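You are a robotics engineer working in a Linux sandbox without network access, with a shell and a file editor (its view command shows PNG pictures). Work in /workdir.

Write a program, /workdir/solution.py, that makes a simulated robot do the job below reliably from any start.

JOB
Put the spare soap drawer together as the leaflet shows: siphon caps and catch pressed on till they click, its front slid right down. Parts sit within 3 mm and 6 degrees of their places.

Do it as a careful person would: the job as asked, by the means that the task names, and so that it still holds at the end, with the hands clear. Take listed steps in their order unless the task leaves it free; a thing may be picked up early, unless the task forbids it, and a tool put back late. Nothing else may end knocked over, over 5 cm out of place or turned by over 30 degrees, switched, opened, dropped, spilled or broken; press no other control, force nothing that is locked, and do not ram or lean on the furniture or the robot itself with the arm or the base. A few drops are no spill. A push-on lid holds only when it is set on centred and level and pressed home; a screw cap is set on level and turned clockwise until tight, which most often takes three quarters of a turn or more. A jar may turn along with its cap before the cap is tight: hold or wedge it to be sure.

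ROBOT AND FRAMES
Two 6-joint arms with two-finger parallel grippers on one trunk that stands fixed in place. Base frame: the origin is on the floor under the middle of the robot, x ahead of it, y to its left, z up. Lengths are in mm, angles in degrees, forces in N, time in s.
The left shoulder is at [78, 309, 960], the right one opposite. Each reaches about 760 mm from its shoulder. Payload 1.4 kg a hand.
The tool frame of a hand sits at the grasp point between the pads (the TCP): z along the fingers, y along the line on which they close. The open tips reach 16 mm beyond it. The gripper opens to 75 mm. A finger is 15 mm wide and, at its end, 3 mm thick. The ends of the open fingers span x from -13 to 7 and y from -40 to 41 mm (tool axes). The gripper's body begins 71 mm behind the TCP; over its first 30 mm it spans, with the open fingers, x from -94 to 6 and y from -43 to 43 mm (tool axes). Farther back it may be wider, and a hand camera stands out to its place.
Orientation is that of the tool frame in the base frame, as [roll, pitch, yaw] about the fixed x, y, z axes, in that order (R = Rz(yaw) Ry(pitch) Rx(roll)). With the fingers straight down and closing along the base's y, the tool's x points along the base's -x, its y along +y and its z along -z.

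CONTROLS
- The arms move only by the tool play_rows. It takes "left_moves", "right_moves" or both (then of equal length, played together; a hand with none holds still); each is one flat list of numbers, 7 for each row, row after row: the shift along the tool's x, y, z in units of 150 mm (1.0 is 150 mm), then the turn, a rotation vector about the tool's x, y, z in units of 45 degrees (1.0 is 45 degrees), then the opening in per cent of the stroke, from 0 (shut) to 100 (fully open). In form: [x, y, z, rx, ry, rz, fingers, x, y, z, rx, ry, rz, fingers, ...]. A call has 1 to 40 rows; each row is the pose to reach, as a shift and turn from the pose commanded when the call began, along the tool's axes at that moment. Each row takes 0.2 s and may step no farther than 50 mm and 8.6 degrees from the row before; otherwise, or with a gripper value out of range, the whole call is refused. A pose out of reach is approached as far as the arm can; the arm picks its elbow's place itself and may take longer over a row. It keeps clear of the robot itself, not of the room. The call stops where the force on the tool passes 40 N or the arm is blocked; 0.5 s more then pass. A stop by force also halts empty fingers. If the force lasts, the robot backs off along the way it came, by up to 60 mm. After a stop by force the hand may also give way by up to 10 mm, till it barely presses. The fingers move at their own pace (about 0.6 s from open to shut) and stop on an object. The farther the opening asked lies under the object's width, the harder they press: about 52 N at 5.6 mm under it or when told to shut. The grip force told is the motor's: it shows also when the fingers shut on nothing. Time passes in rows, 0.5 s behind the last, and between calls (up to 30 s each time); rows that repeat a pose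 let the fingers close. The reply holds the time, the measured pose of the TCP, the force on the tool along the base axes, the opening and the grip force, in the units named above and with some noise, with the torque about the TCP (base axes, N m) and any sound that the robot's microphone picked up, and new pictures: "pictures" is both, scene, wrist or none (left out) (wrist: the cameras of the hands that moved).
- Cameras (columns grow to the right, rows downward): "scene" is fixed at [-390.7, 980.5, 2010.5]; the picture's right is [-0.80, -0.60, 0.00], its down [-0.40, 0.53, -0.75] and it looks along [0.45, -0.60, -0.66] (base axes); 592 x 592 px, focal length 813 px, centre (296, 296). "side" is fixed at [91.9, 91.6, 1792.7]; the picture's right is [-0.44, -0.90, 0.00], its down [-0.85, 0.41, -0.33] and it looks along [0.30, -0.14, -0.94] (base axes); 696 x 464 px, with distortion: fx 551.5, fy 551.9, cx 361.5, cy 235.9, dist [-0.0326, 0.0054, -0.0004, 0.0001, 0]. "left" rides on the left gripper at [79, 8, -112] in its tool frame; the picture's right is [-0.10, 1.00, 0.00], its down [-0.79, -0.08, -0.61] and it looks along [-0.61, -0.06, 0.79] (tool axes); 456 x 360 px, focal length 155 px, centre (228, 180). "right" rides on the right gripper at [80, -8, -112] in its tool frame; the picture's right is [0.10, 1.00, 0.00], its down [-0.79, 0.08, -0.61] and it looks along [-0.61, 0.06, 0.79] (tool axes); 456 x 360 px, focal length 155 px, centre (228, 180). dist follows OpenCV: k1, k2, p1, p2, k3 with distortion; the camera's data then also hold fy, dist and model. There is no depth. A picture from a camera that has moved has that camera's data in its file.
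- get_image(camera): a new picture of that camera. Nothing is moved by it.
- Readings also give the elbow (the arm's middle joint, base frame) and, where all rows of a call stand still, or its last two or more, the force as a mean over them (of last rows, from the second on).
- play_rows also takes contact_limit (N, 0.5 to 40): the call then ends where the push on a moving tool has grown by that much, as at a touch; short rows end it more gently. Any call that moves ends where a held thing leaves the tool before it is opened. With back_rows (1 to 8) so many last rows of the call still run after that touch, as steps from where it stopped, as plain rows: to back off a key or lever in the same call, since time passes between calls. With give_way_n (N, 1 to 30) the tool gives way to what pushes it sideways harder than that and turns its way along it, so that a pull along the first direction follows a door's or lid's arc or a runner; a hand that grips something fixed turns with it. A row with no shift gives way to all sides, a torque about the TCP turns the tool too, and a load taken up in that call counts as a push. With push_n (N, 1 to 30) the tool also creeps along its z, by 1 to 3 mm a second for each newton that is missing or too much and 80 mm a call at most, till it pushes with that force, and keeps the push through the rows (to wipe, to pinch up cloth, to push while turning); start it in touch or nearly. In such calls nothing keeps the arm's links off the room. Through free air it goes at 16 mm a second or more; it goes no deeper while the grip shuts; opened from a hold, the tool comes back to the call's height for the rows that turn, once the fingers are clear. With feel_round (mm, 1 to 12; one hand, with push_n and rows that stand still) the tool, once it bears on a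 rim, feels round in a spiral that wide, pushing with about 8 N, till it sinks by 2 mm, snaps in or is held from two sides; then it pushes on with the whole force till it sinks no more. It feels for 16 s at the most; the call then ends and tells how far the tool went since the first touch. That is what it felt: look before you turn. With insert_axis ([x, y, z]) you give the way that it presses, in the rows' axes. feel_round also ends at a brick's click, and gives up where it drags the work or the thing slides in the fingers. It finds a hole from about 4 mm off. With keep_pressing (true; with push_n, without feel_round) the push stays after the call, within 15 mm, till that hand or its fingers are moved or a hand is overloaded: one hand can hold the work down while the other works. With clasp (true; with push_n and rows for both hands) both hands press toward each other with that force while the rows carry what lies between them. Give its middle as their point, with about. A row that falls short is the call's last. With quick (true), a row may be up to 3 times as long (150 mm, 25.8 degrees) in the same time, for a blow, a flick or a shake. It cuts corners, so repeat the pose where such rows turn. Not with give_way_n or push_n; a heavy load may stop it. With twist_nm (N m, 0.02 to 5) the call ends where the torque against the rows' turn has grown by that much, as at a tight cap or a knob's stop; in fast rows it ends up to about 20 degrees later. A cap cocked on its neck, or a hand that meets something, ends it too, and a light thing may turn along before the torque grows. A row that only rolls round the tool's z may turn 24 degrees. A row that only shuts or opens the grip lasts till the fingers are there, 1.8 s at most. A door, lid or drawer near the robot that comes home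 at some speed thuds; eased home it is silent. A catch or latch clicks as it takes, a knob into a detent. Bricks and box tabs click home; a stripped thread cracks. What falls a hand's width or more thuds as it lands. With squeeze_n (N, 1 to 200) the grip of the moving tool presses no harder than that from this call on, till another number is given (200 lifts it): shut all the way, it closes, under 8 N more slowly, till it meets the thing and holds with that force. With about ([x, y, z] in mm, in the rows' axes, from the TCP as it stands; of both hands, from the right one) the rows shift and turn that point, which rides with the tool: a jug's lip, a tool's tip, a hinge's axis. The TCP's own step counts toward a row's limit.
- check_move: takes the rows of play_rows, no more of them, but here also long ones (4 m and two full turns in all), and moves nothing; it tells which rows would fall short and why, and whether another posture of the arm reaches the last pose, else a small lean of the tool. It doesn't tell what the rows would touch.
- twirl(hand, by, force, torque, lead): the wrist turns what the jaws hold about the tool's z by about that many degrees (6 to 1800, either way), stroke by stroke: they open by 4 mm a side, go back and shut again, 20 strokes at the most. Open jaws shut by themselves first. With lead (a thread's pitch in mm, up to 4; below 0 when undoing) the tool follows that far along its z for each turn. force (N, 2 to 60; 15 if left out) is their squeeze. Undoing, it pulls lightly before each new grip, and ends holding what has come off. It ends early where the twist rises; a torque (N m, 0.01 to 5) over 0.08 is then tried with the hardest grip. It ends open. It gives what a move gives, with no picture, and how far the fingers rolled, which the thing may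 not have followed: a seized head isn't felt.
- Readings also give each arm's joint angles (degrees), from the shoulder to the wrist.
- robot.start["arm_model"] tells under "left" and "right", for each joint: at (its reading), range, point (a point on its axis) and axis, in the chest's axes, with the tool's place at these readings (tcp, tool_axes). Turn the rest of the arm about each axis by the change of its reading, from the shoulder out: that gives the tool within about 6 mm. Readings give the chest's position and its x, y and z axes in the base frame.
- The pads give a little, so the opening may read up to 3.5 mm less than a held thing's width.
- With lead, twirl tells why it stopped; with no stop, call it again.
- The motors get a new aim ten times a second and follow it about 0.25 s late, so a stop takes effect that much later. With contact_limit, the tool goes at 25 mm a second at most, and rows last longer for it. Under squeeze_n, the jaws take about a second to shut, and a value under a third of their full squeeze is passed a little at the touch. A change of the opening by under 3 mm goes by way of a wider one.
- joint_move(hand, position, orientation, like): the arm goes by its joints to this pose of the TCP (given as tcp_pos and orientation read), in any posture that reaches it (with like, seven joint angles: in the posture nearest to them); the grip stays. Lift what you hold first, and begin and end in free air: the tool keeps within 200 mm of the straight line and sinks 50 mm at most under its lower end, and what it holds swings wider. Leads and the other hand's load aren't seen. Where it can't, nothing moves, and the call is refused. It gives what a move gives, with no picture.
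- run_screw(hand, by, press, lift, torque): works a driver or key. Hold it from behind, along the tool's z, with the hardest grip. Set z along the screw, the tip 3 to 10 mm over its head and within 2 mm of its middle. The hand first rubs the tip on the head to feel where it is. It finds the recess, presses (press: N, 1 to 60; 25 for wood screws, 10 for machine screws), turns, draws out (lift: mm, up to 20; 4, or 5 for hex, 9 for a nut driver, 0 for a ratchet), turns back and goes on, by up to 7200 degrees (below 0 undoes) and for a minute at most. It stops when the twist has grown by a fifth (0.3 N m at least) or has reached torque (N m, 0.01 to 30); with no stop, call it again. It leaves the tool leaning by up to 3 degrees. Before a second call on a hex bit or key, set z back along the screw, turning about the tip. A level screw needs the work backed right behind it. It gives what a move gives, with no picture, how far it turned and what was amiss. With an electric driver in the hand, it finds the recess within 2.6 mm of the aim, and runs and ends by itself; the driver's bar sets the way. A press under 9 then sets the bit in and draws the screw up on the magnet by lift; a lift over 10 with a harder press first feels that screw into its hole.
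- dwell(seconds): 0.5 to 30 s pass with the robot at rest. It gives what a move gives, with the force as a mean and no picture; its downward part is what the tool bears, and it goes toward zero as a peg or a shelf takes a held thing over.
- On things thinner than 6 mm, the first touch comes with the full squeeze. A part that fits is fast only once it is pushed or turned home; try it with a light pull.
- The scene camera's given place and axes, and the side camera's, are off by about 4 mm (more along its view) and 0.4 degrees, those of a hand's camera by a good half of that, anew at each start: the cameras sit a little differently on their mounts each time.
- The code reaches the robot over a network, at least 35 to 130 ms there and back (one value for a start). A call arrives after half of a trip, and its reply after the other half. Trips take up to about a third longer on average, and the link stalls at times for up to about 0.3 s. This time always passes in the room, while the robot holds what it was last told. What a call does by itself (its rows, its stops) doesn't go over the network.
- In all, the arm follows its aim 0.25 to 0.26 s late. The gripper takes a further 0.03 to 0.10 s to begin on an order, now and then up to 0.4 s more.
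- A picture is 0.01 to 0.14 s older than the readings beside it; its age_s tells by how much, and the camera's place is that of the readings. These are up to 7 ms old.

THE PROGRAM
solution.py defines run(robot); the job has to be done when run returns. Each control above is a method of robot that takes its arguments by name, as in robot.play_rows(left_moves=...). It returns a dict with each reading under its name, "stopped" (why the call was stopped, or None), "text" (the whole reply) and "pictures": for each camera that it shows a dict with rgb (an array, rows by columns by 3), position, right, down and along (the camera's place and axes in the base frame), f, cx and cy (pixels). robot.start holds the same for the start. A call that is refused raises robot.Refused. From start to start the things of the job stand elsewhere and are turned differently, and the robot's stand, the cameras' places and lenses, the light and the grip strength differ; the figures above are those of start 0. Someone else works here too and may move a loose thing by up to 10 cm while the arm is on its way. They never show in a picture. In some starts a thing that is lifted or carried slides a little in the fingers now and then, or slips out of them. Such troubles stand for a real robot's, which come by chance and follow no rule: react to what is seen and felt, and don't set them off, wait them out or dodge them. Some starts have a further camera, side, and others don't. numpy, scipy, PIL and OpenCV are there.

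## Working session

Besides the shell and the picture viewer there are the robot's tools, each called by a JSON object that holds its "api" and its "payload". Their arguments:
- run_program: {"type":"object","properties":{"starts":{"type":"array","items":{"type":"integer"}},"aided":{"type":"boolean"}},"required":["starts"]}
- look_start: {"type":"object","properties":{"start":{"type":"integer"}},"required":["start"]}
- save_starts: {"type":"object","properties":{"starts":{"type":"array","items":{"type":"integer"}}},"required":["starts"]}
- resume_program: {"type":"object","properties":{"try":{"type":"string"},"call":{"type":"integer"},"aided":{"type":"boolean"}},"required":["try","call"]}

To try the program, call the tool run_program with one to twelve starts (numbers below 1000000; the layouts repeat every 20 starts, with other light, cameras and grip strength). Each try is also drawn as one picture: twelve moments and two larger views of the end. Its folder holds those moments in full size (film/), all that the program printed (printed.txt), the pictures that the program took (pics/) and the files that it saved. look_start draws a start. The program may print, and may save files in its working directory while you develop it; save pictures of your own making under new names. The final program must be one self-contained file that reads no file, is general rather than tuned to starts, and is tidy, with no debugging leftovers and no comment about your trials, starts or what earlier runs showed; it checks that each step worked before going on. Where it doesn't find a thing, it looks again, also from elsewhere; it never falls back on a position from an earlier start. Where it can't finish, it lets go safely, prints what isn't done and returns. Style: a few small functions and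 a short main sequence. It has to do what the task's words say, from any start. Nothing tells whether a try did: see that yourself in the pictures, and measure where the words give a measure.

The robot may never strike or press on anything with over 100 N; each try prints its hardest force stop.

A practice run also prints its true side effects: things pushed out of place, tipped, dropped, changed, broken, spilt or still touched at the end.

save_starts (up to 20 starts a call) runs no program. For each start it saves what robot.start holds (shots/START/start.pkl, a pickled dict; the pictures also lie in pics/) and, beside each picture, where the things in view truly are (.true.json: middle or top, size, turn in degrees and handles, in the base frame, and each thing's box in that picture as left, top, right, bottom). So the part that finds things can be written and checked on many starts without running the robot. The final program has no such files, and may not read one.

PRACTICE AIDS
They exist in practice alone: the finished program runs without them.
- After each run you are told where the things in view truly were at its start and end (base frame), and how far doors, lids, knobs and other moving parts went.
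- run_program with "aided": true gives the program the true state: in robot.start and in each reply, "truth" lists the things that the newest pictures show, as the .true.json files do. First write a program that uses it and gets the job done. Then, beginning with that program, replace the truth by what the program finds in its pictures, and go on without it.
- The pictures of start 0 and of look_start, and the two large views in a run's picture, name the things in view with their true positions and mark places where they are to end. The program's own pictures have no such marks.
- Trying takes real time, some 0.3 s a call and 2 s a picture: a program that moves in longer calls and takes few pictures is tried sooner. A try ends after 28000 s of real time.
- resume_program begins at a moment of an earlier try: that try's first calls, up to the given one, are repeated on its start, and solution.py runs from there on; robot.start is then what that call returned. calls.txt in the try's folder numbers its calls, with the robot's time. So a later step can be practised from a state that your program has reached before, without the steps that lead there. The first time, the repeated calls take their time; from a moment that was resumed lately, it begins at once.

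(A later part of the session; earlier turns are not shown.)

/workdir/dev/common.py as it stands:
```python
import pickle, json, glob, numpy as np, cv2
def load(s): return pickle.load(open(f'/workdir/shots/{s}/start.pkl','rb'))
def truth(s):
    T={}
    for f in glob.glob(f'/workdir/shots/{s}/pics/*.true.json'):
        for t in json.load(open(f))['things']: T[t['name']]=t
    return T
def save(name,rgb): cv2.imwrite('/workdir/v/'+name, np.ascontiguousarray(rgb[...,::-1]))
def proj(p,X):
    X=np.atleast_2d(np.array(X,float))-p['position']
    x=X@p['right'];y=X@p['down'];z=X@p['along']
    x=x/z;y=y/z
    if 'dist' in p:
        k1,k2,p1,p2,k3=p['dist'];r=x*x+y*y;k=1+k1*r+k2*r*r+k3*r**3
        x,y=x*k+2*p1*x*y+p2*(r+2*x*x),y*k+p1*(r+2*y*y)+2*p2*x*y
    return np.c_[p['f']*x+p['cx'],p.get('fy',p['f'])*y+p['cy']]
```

View /workdir/v/scenes.png

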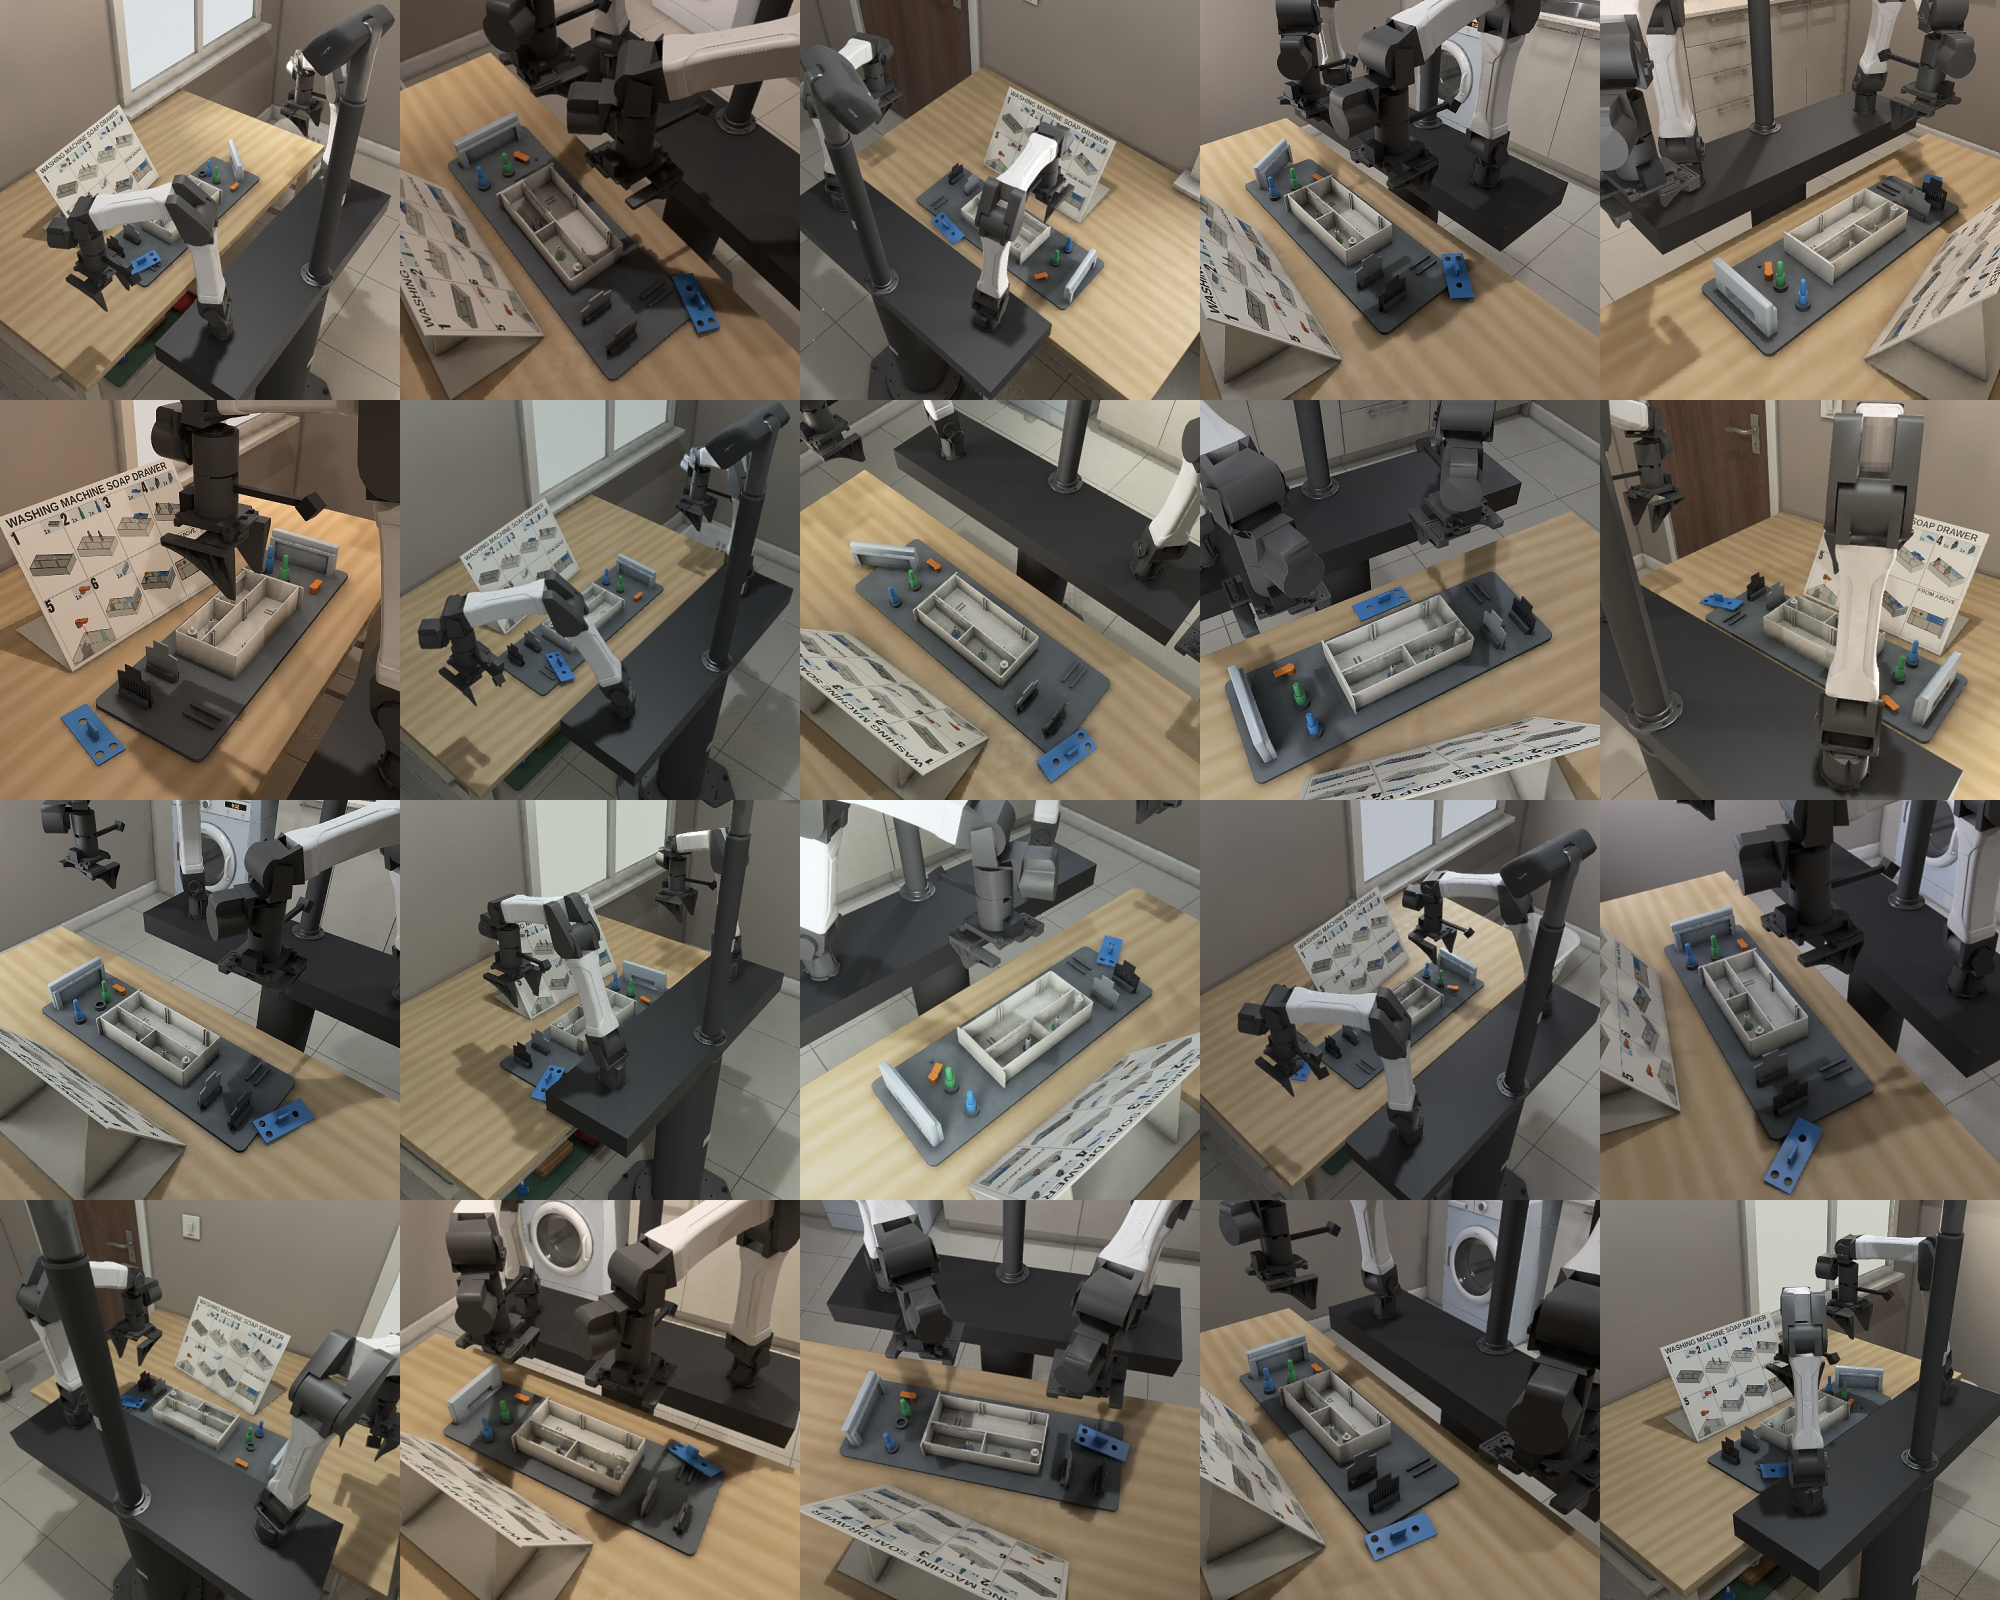

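View /workdir/v/s0.png

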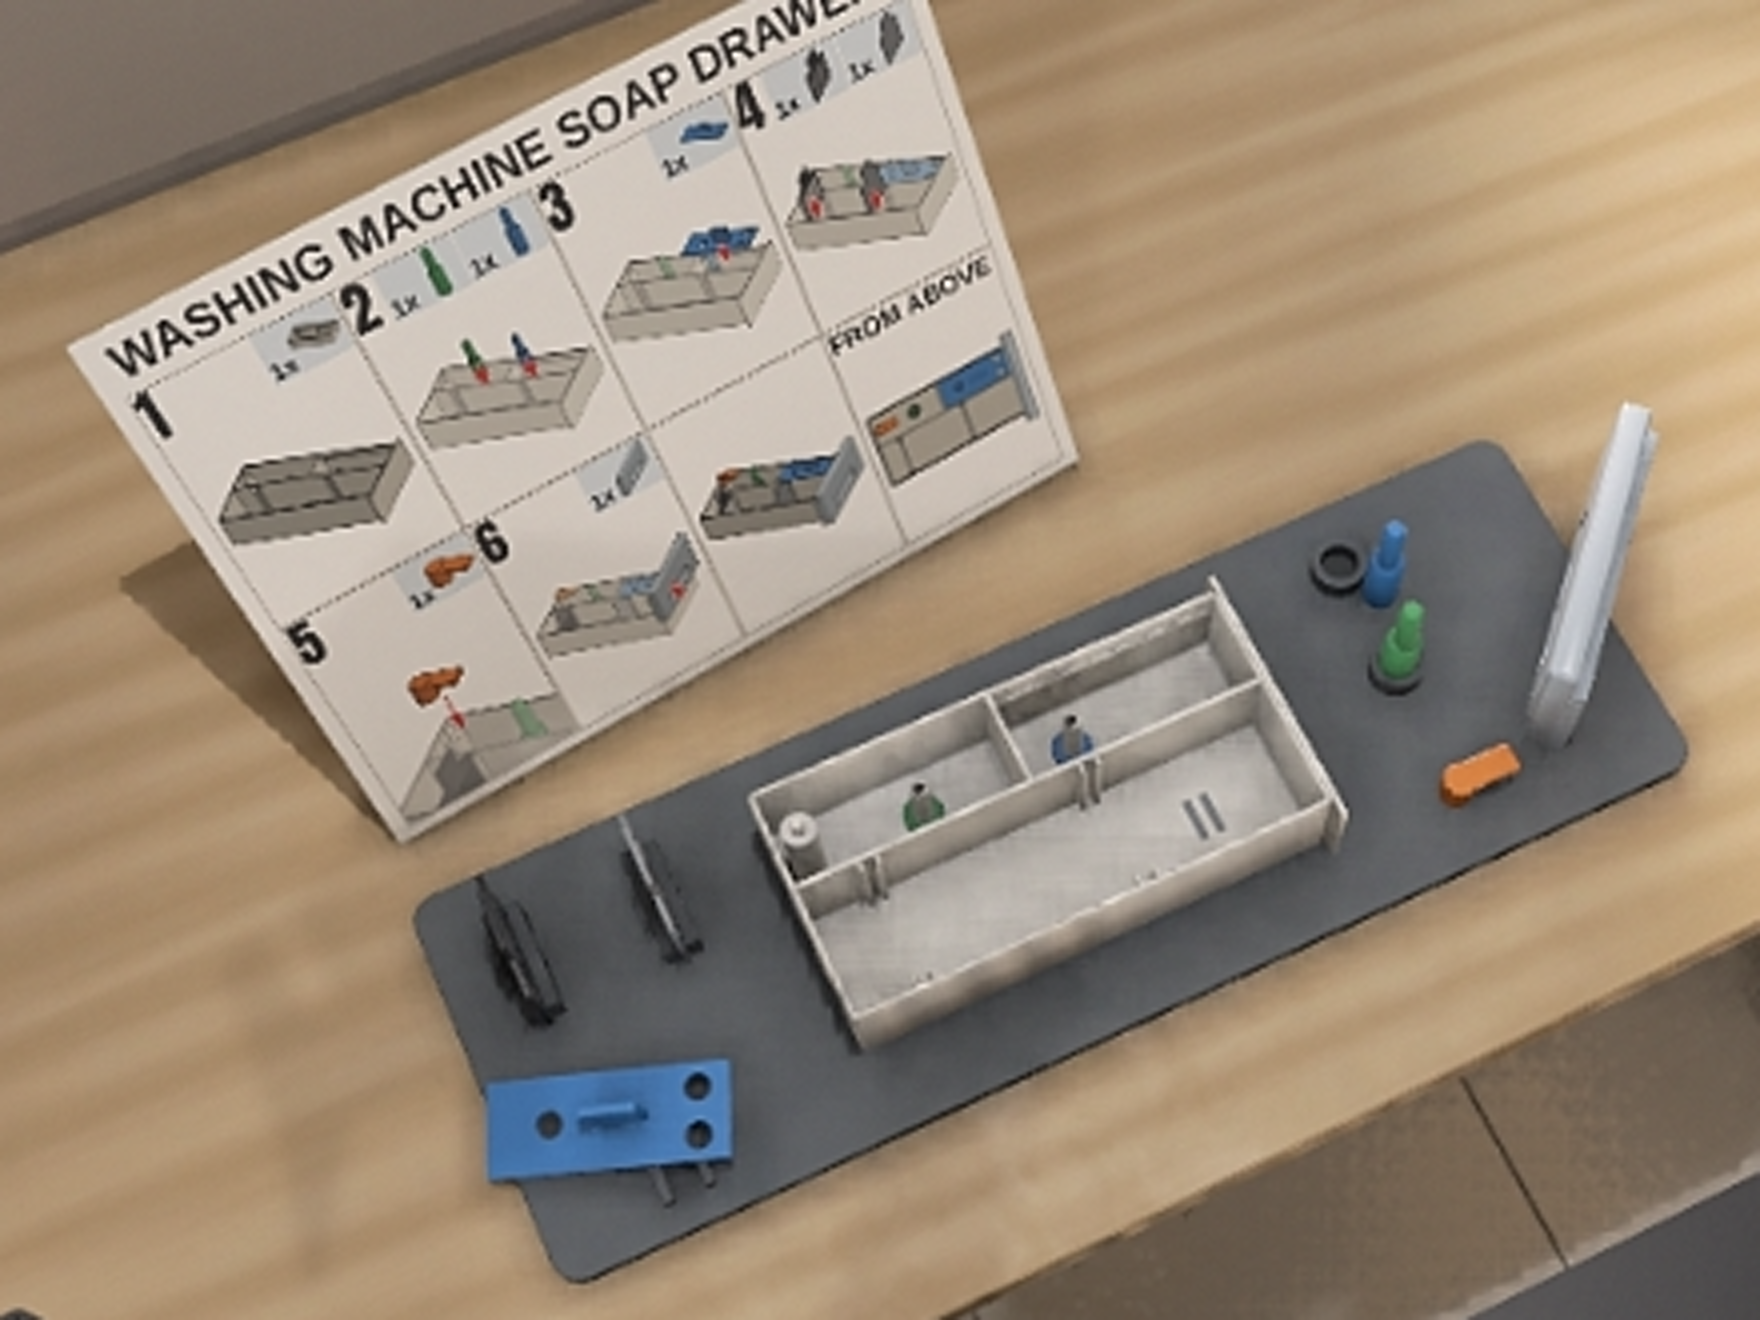

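```bash
cd /workdir/dev; python3 -c "
from common import *
ims=[]
for s in range(20):
    d=load(s)
    ims.append(cv2.resize(d['pictures']['side']['rgb'],(480,320),interpolation=cv2.INTER_AREA))
d=load(5);im=d['pictures']['scene']['rgb']
save('s5.png',cv2.resize(im[70:580,0:540],None,fx=3,fy=3,interpolation=cv2.INTER_CUBIC))
d=load(8);im=d['pictures']['scene']['rgb']
save('s8.png',cv2.resize(im[240:580,20:550],None,fx=3.5,fy=3.5,interpolation=cv2.INTER_CUBIC))
"
```

```text
(no output)
```

View /workdir/v/s5.png

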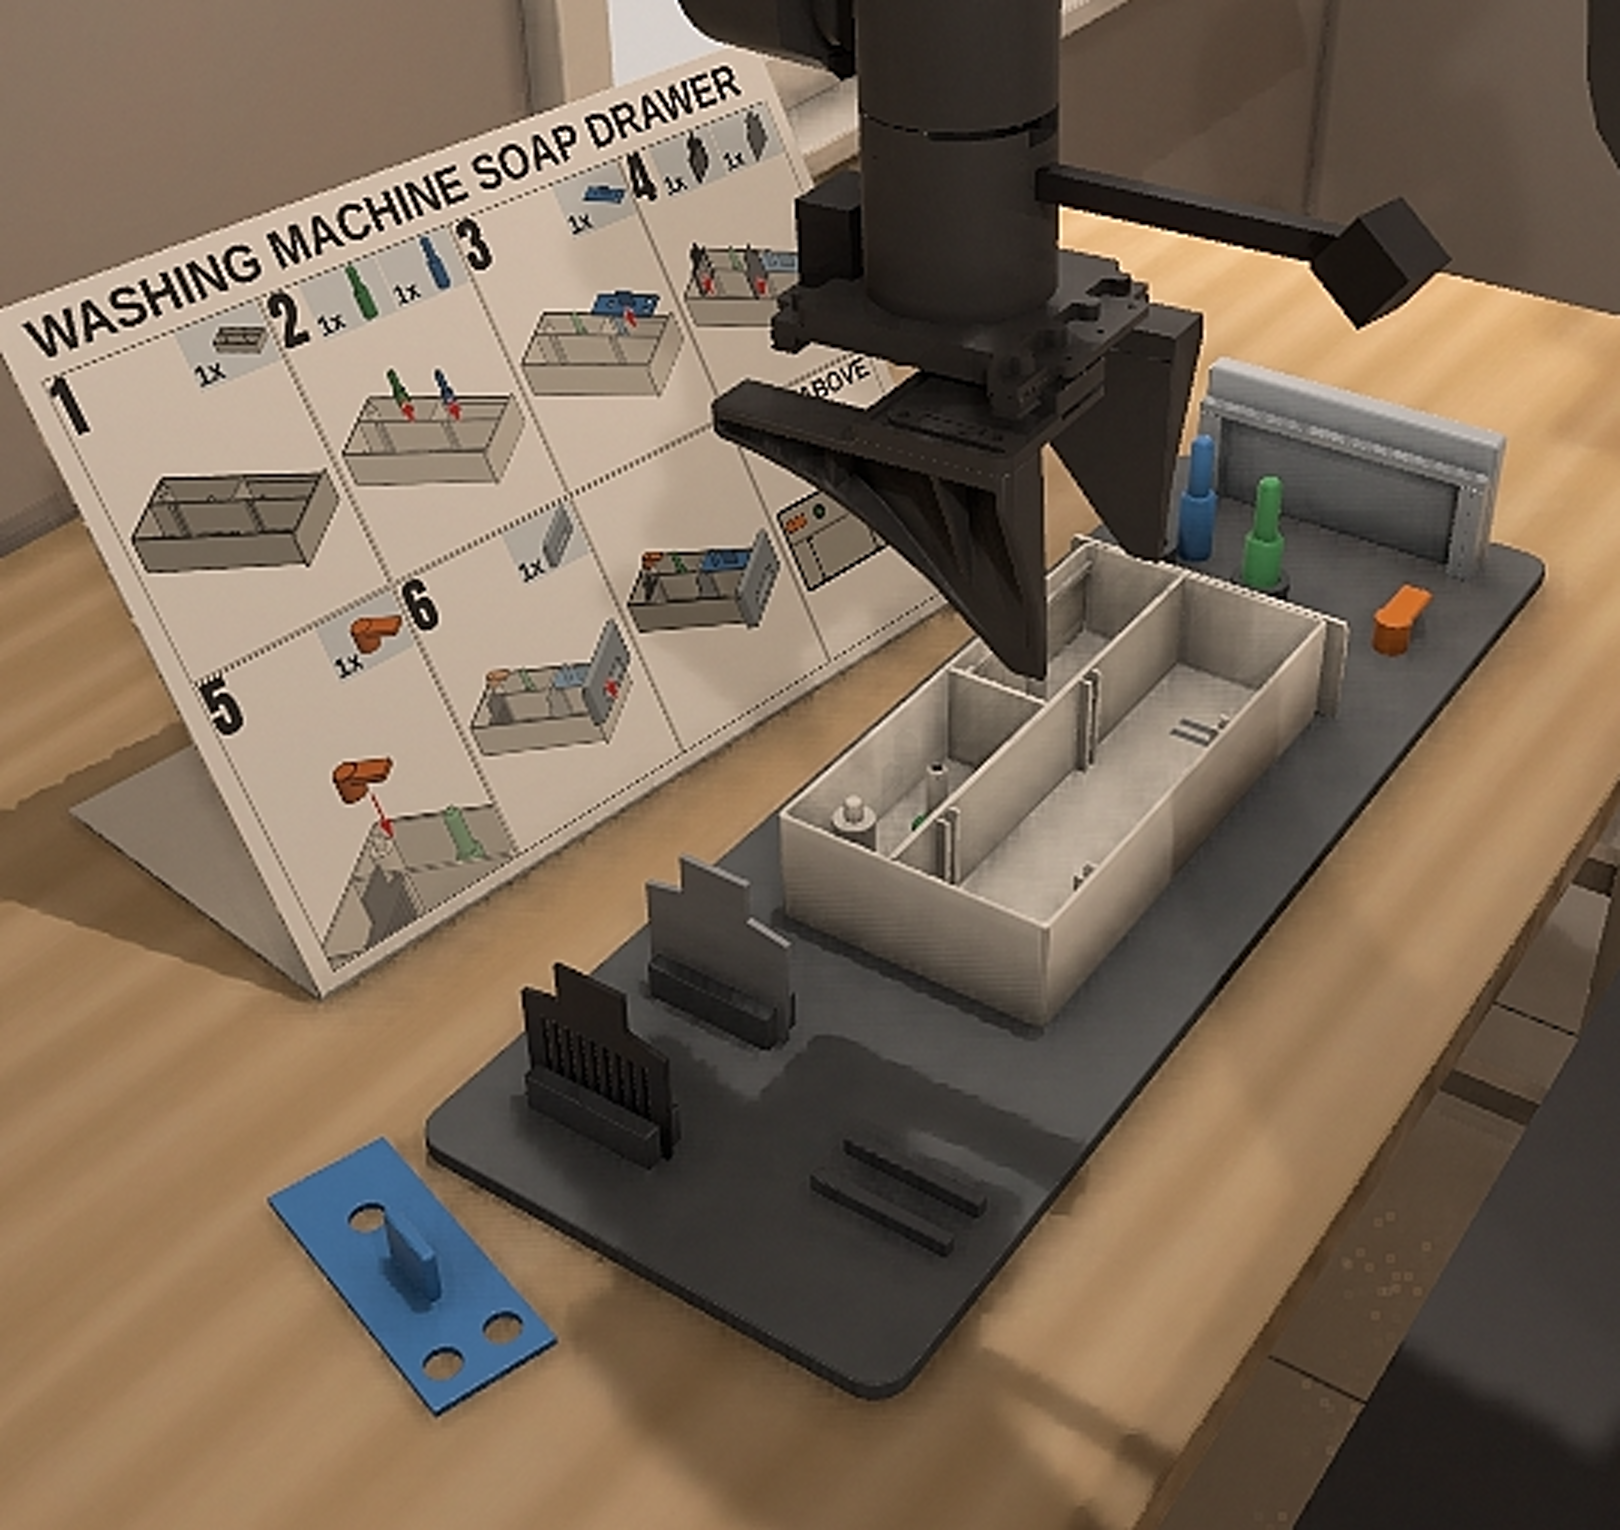

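View /workdir/v/sides.png

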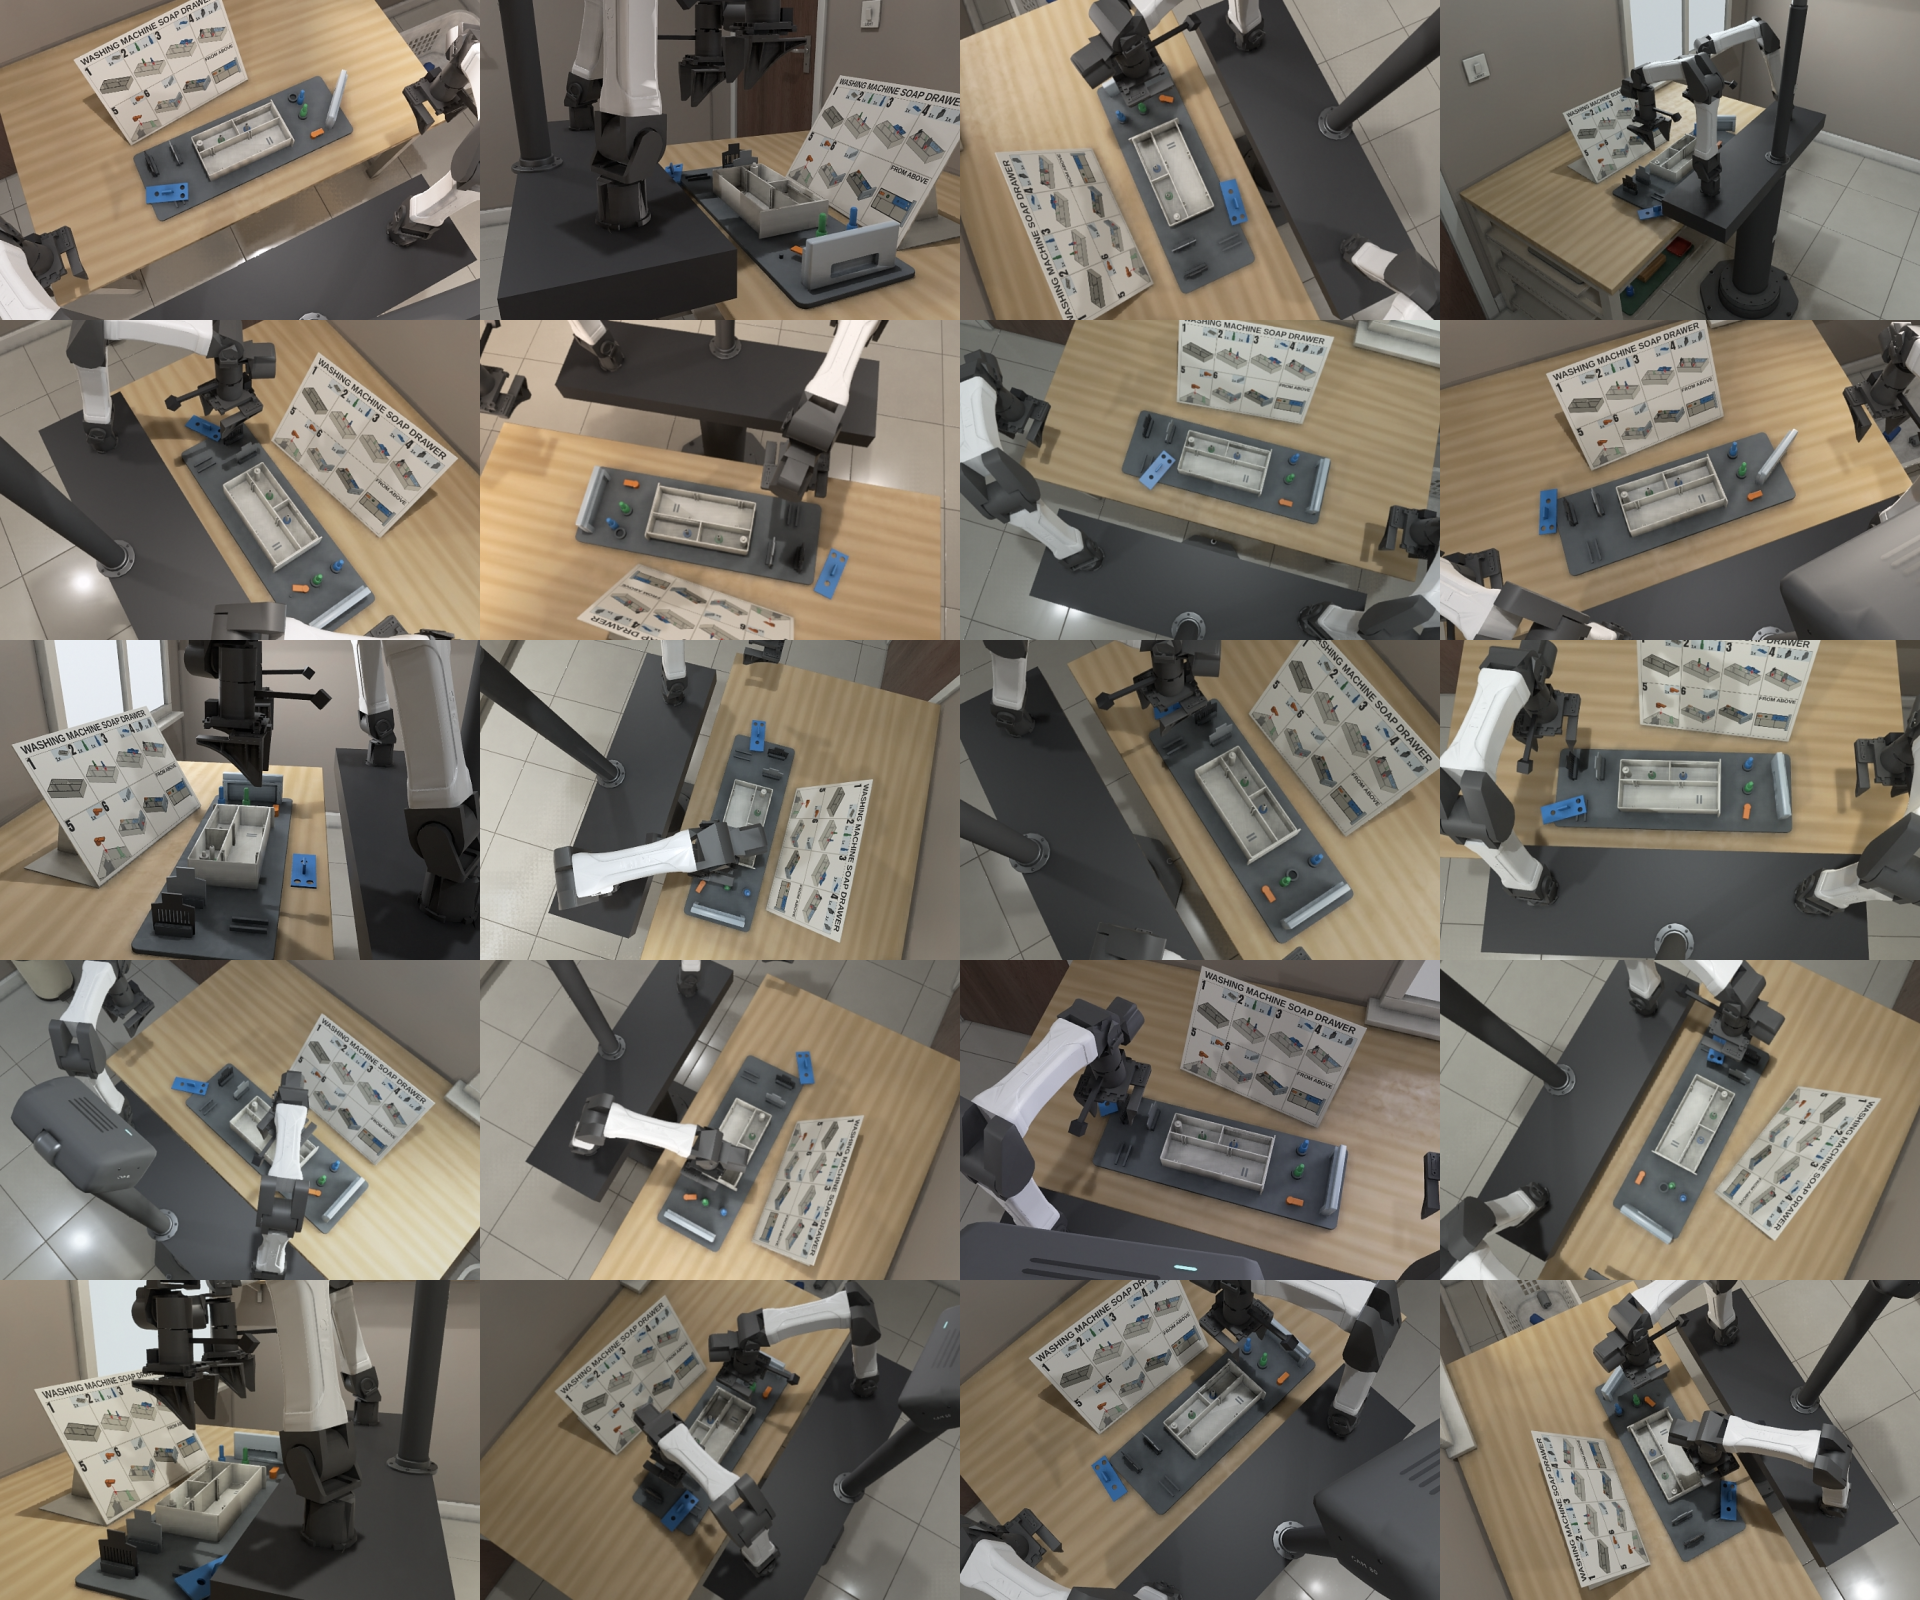

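```bash
cd /workdir/dev; cat > base0.py <<'E'
import numpy as np, cv2, pickle, time
from scipy.spatial.transform import Rotation as Rot
LOG=[]
def pose(p,rpy=None,R=None):
    T=np.eye(4);T[:3,3]=p
    T[:3,:3]=Rot.from_euler('xyz',rpy,degrees=True).as_matrix() if R is None else R
    return T
def down(p,yaw=0,pitch=0,roll=0):
    R=Rot.from_euler('z',yaw,degrees=True).as_matrix()@np.diag([-1.,1,-1])@Rot.from_euler('yx',[pitch,roll],degrees=True).as_matrix()
    return pose(p,R=R)
class Bot:
    def __init__(s,robot):
        s.r=robot;s.last=robot.start;s.grip={'left':100,'right':100};LOG.append(('start',robot.start))
    def tcp(s,h): return pose(s.last[h+'_tcp_pos'],s.last[h+'_orientation'])
    def call(s,name,tag='',**k):
        r=getattr(s.r,name)(**k)
        LOG.append((tag or name,r,k))
        if 'left_tcp_pos' in r: s.last=r
        return r
    def goto(s,h,T,grip=None,step=30,turn=7,hold=0,tag='',**k):
        if grip is not None: s.grip[h]=grip
        D=np.linalg.inv(s.tcp(h))@T
        rv=Rot.from_matrix(D[:3,:3]).as_rotvec(degrees=True)
        n=int(max(1,np.ceil(np.linalg.norm(D[:3,3])/step),np.ceil(np.linalg.norm(rv)/turn)))
        rows=[]
        for i in list(range(1,n+1))+[n]*hold:
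            rows+=list(D[:3,3]*i/n/150)+list(rv*i/n/45)+[s.grip[h]]
        r=s.call('play_rows',tag,**{h+'_moves':[float(x) for x in rows]},**k)
        E=np.linalg.inv(T)@s.tcp(h)
        print(tag,h,'t',r['t'],'err',np.round(s.tcp(h)[:3,3]-T[:3,3],1),np.round(Rot.from_matrix(E[:3,:3]).as_rotvec(degrees=True),1),'F',r[h+'_contact_force'],'w',r[h+'_gripper_width'],r['stopped'])
        return r
def dump(): pickle.dump(LOG,open('log.pkl','wb'))
E
cat > e1.py <<'E'
def run(robot):
    b=Bot(robot)
    print(robot.start.keys()); print(robot.start['truth'])
    B=np.array([385,-80,0.])
    try:
        r=b.goto('left',down([300,420,960]),tag='park')
        print(r['text']); print(r.keys())
        for p,yaw in [((0,0,900),0),((0,0,850),0),((40,-40,830),0),((40,60,830),0),((-30,60,830),0),((-30,-60,830),0),((0,-130,830),0),((0,-130,850),40),((0,-130,850),85),((0,-60,830),85),((0,30,830),85),((0,30,850),40),((0,30,850),-40),((0,-60,850),-85),((0,-140,850),-85),((0,-220,850),-85),((0,-220,850),0)]:
            T=down(B+p,yaw)
            b.goto('right',T,tag='a')
            r=b.goto('right',T,tag='b',pictures='wrist')
        print(r['text']); print(r['truth'])
    finally: dump()
E
cat base0.py e1.py > ../solution.py
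```

```text
(no output)
```

{"api": "run_program", "payload": {"starts": [1], "aided": true}}

```text
start 1: the program ran to its end; ended at 46 s after 35 calls; force stops 0; side effects: none; picture: runs/003_start1/film.png
truly, at the start (base frame, mm): softener cover middle [267.0, 222.0, 743.0], turned 70.0 degrees; liquid flap middle [435.0, 120.0, 767.0], turned -90.0 degrees; lint comb middle [435.0, 195.0, 767.0], turned -90.0 degrees; drawer front middle [385.0, -364.0, 769.0], turned -90.0 degrees; blue siphon cap middle [455.0, -280.0, 764.0], turned -90.0 degrees; green siphon cap middle [390.0, -280.0, 764.0], turned -90.0 degrees; release catch middle [344.0, -295.0, 739.0], turned 113.0 degrees; spare soap drawer middle [385.0, -72.0, 762.0], turned -90.0 degrees; dark work board middle [385.0, -80.0, 734.0], turned -90.0 degrees; drawer leaflet middle [628.0, -117.0, 853.0], turned -92.0 degrees
truly, at the end (base frame, mm): softener cover middle [267.0, 222.0, 743.0], turned 70.0 degrees; liquid flap middle [435.0, 120.0, 767.0], turned -90.0 degrees; lint comb middle [435.0, 195.0, 767.0], turned -90.0 degrees; drawer front middle [385.0, -364.0, 769.0], turned -90.0 degrees; blue siphon cap middle [455.0, -280.0, 764.0], turned -90.0 degrees; green siphon cap middle [390.0, -280.0, 764.0], turned -90.0 degrees; release catch middle [344.0, -295.0, 739.0], turned 113.0 degrees; spare soap drawer middle [385.0, -72.0, 762.0], turned -90.0 degrees; dark work board middle [385.0, -80.0, 734.0], turned -90.0 degrees; drawer leaflet middle [628.0, -117.0, 853.0], turned -92.0 degrees
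-0.9, 0.8, -0.6] w 74.9 None
b right t 42.3 err [1.1 0.3 2.6] [-0.6 -0.2 -0.2] F [-2.4, 1.0, -0.4] w 74.9 None
a right t 45.5 err [ 0.6 -2.4  0.6] [-0.1  0.3  0.2] F [-1.2, -0.4, 0.5] w 74.9 None
b right t 46.4 err [1.1 0.6 0.5] [-0.1  0.2 -0.2] F [-0.3, -0.8, 0.8] w 74.9 None
t: 46.4
left_tcp_pos: [299.2, 421.7, 960.3]
left_orientation: [179.4, 0.4, -179.9]
left_contact_force: [-0.6, -0.9, -0.8]
left_wrist_torque: [0.05, 0.0, 0.0]
left_gripper_width: 74.8
left_grasp_force: 0.0
left_joint angles: [-23.1, 7.5, 0.0, 101.0, 70.9, 90.3, -23.0]
left_elbow: [108.7, 320.1, 1222.2]
right_tcp_pos: [386.1, -299.4, 850.5]
right_orientation: [179.9, -0.2, -179.8]
right_contact_force: [-0.3, -0.8, 0.8]
right_wrist_torque: [0.02, 0.01, -0.01]
right_gripper_width: 74.9
right_grasp_force: 0.0
right_joint angles: [0.1, 27.3, 0.0, 100.8, 52.1, 89.9, -0.1]
right_elbow: [199.0, -298.7, 1194.7]
right joints allow a turn about the tool's z of: [120.0, -120.0]
chest position: [0.1, -0.1, 960.0]
chest axes: [[1.0, 0.0, 0.0], [0.0, 1.0, 0.0], [0.0, 0.0, 1.0]]
[{'name': 'softener cover', 'centre': [267.0, 222.0, 743.0], 'size': [124.0, 49.0, 28.0], 'yaw': 70.0, 'tilt': 12, 'foot_top_z': [720.0, 765.0]}, {'name': 'liquid flap', 'centre': [435.0, 120.0, 767.0], 'size': [3.0, 69.0, 74.0], 'yaw': -90.0, 'tilt': 0, 'foot_top_z': [730.0, 804.0]}, {'name': 'lint comb', 'centre': [435.0, 195.0, 767.0], 'size': [3.0, 69.0, 74.0], 'yaw': -90.0, 'tilt': 0, 'foot_top_z': [730.0, 804.0]}, {'name': 'drawer front', 'centre': [385.0, -364.0, 769.0], 'size': [24.0, 164.0, 78.0], 'yaw': -90.0, 'tilt': 0, 'foot_top_z': [730.0, 808.0]}, {'name': 'blue siphon cap', 'centre': [455.0, -280.0, 764.0], 'size': [19.0, 19.0, 69.0], 'yaw': -90.0, 'tilt': 0, 'foot_top_z': [730.0, 799.0]}, {'name': 'green siphon cap', 'centre':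 [390.0, -280.0, 764.0], 'size': [19.0, 19.0, 69.0], 'yaw': -90.0, 'tilt': 0, 'foot_top_z': [730.0, 799.0]}, {'name': 'release catch', 'centre': [344.0, -295.0, 739.0], 'size': [41.0, 18.0, 18.0], 'yaw': 113.0, 'tilt': 0, 'foot_top_z': [730.0, 748.0]}, {'name': 'spare soap drawer', 'centre': [385.0, -72.0, 762.0], 'size': [263.0, 148.0, 64.0], 'yaw': -90.0, 'tilt': 0, 'foot_top_z': [730.0, 794.0]}, {'name': 'dark work board', 'centre': [385.0, -80.0, 734.0], 'size': [640.0, 220.0, 28.0], 'yaw': -90.0, 'tilt': 0, 'foot_top_z': [720.0, 748.0]}, {'name': 'drawer leaflet', 'centre': [628.0, -117.0, 853.0], 'size': [420.0, 193.0, 265.0], 'yaw': -92.0, 'tilt': 0, 'foot_top_z': [720.0, 985.0]}]
```

```bash
cd /workdir/runs/003_start1; ls . pics film; head -c 9000 printed.txt | tail -c 6500 | head -70; head -5 calls.txt
```

```text
.:
calls.txt
film
film.png
log.pkl
pics
printed.txt
solution.py

film:
00_0s.png
01_5s.png
02_5s.png
03_11s.png
04_17s.png
05_24s.png
06_24s.png
07_31s.png
08_37s.png
09_46s.png
10_46s.png
11_46s.png

pics:
000_left.json
000_left.png
000_right.json
000_right.png
000_scene.json
000_scene.png
000_side.json
000_side.png
004_right.json
004_right.png
006_right.json
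006_right.png
008_right.json
008_right.png
011_right.json
011_right.png
013_right.json
013_right.png
015_right.json
015_right.png
018_right.json
018_right.png
020_right.json
020_right.png
023_right.json
023_right.png
025_right.json
025_right.png
027_right.json
027_right.png
030_right.json
030_right.png
032_right.json
032_right.png
035_right.json
035_right.png
037_right.json
037_right.png
039_right.json
039_right.png
042_right.json
042_right.png
'centre': [628.0, -117.0, 853.0], 'size': [420.0, 193.0, 265.0], 'yaw': -92.0, 'tilt': 0, 'foot_top_z': [720.0, 985.0]}]
park left t 3.2 err [-1.9  1.1 -0.3] [-0.6 -0.2 -0. ] F [-2.4, -2.6, -1.7] w 74.8 None
t: 3.2
left_tcp_pos: [298.1, 421.1, 959.7]
left_orientation: [179.4, 0.2, 180.0]
left_contact_force: [-2.4, -2.6, -1.7]
left_wrist_torque: [0.02, -0.01, 0.01]
left_gripper_width: 74.8
left_grasp_force: 0.0
left_joint angles: [-23.0, 7.3, 0.0, 101.3, 70.9, 90.5, -22.9]
left_elbow: [109.5, 320.5, 1223.6]
right_tcp_pos: [286.9, -169.2, 1020.1]
right_orientation: [179.7, -0.2, -179.9]
right_contact_force: [-0.7, 0.6, 0.3]
right_wrist_torque: [0.03, -0.01, 0.02]
right_gripper_width: 74.9
right_grasp_force: 0.0
right_joint angles: [25.6, 6.9, 0.0, 88.2, 85.0, 89.6, 25.5]
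right_elbow: [106.4, -277.5, 1222.9]
left joints allow a turn about the tool's z of: [100.0, -150.0]
chest position: [0.1, -0.1, 960.0]
chest axes: [[1.0, 0.0, 0.0], [0.0, 1.0, 0.0], [0.0, 0.0, 1.0]]
dict_keys(['stopped', 'text', 't', 'left_tcp_pos', 'left_orientation', 'left_contact_force', 'left_wrist_torque', 'left_gripper_width', 'left_grasp_force', 'left_joint angles', 'left_elbow', 'right_tcp_pos', 'right_orientation', 'right_contact_force', 'right_wrist_torque', 'right_gripper_width', 'right_grasp_force', 'right_joint angles', 'right_elbow', "left joints allow a turn about the tool's z of", 'chest position', 'chest axes', 'truth', 'pictures'])
a right t 5.1 err [-1.4 -1.8  2.3] [-0.1  0.1 -0.1] F [-2.9, -2.5, 0.2] w 74.9 None
b right t 5.9 err [ 0.  -0.3  0.6] [-0.1  0.1 -0.1] F [-1.8, -2.0, 0.0] w 74.9 None
a right t 6.9 err [4.  2.4 2.6] [-0.4 -0.6  0.3] F [0.6, -0.6, -0.2] w 74.9 None
b right t 7.9 err [-2.2 -1.2 -4.5] [0.2 0.3 0.2] F [-2.1, -0.7, -0.3] w 74.9 None
a right t 8.9 err [-1.5  1.7  2.4] [ 0.1 -0.1 -0.1] F [-1.9, -1.1, 0.0] w 74.9 None
b right t 9.8 err [-1.3  0.4  0.4] [ 0.3  0.1 -0.2] F [-2.7, -0.8, -0.1] w 74.9 None
a right t 11.4 err [ 4.8 -2.5  0.4] [-0.2 -0.4 -0. ] F [2.1, 2.4, -0.8] w 74.9 None
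b right t 12.3 err [ 1.2 -0.4  0.1] [-0.  -0.1 -0.1] F [4.0, 2.0, 0.7] w 74.9 None
a right t 13.5 err [-2.   1.  -7.7] [ 0.6  0.8 -0.1] F [0.1, 0.2, -0.7] w 74.9 None
b right t 14.3 err [-1.7  0.3  0.2] [-0.   0.2  0.1] F [0.8, 1.6, -0.8] w 74.9 None
a right t 16.0 err [-0.2  0.8  0.3] [0.2 0.3 0.3] F [1.9, 2.6, 0.3] w 74.9 None
b right t 16.8 err [-0.2  0.7  0.7] [-0.2 -0.2  0.1] F [2.8, 3.3, -1.2] w 74.9 None
a right t 18.1 err [ 1.2 -0.5  3.6] [-0.2 -0.9 -0.3] F [-3.8, -0.2, 0.1] w 74.9 None
b right t 18.9 err [ 0.2 -0.7  0.8] [-0.1 -0.1 -0. ] F [-1.5, -0.7, -0.2] w 74.9 None
a right t 20.7 err [-1.3 -1.3 -7. ] [-0.5  0.9  0.5] F [-0.3, -0.9, -0.8] w 74.9 None
b right t 21.5 err [-0.3 -0.2  1. ] [-0.1  0.  -0. ] F [0.6, -0.6, -0.5] w 74.9 None
a right t 23.7 err [0.6 1.3 1.4] [ 0.2 -0.1  0.1] F [2.7, 1.0, 0.8] w 74.9 None
b right t 24.5 err [ 0.9 -0.1  0.6] [ 0.1 -0.2 -0.1] F [1.5, 1.5, 0.9] w 74.9 None
a right t 25.7 err [-1.4 -1.6  3.6] [-0.  -0.2 -0.7] F [-1.9, -1.6, -0.2] w 74.9 None
b right t 26.5 err [ 0.3  1.  -0.2] [-0.   0.1  0.1] F [-3.4, -1.7, 0.2] w 74.9 None
a right t 27.8 err [0.2 0.6 0.6] [ 0.1 -0.1  0.1] F [-4.0, -3.1, -0.3] w 74.9 None
b right t 28.6 err [0.2 1.  0.7] [ 0.1 -0.1  0.1] F [-1.7, -2.2, -0.7] w 74.9 None
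a right t 30.6 err [-1.5  0.4 -3.7] [ 0.1 -0.  -0.5] F [-3.0, -1.8, -0.3] w 74.9 None
b right t 31.5 err [-0.3 -0.6 -0.6] [ 0.1  0.1 -0.1] F [-1.0, 0.1, -0.2] w 74.9 None
a right t 34.5 err [ 1.3  0.7 -2.7] [ 0.6  0.2 -0.1] F [2.6, 2.5, -1.5] w 74.9 None
b right t 35.3 err [-1.  -0.2  0.2] [0.  0.  0.3] F [4.0, 3.1, 0.2] w 74.9 None
a right t 37.4 err [0.1 0.4 0.8] [ 0.1 -0.2 -0.4] F [2.6, 2.1, -0.2] w 74.9 None
b right t 38.2 err [ 0.2 -0.4 -0.3] [-0.1  0.2  0.2] F [1.6, 1.3, 0.9] w 74.9 None
a right t 39.4 err [ 0.2 -1.6  0.4] [-0.1  0.1  0.8] F [1.0, 1.4, -0.2] w 74.9 None
b right t 40.2 err [-0.4 -0.6  0.5] [-0.1  0.  -0.2] F [0.6, 0.4, -0.2] w 74.9 None
a right t 41.5 err [-2.2  1.6 -0.4] [0.  0.  0.3] F [-0.9, 0.8, -0.6] w 74.9 None
b right t 42.3 err [1.1 0.3 2.6] [-0.6 -0.2 -0.2] F [-2.4, 1.0, -0.4] w 74.9 None
a right t 45.5 err [ 0.6 -2.4  0.6] [-0.1  0.3  0.2] F [-1.2, -0.4, 0.5] w 74.9 None
b right t 46.4 err [1.1 0.6 0.5] [-0.1  0.2 -0.2] F [-0.3, -0.8, 0.8] w 74.9 None
t: 46.4
left_tcp_pos: [299.2, 421.7, 960.3]
left_orientation: [179.4, 0.4, -179.9]
left_contact_force: [-0.6, -0.9, -0.8]
left_wrist_torque: [0.05, 0.0, 0.0]
left_gripper_width: 74.8
left_grasp_force: 0.0
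left_joint angles: [-23.1, 7.5, 0.0, 101.0, 70.9, 90.3, -23.0]
left_elbow: [108.7, 320.1, 1222.2]
right_tcp_pos: [386.1, -299.4, 850.5]
right_orientation: [179.9, -0.2, -179.8]
right_contact_force: [-0.3, -0.8, 0.8]
right_wrist_torque: [0.02, 0.01, -0.01]
1 3.2 s play_rows
2 5.1 s play_rows
3 5.9 s play_rows
4 6.9 s play_rows
5 7.9 s play_rows
```

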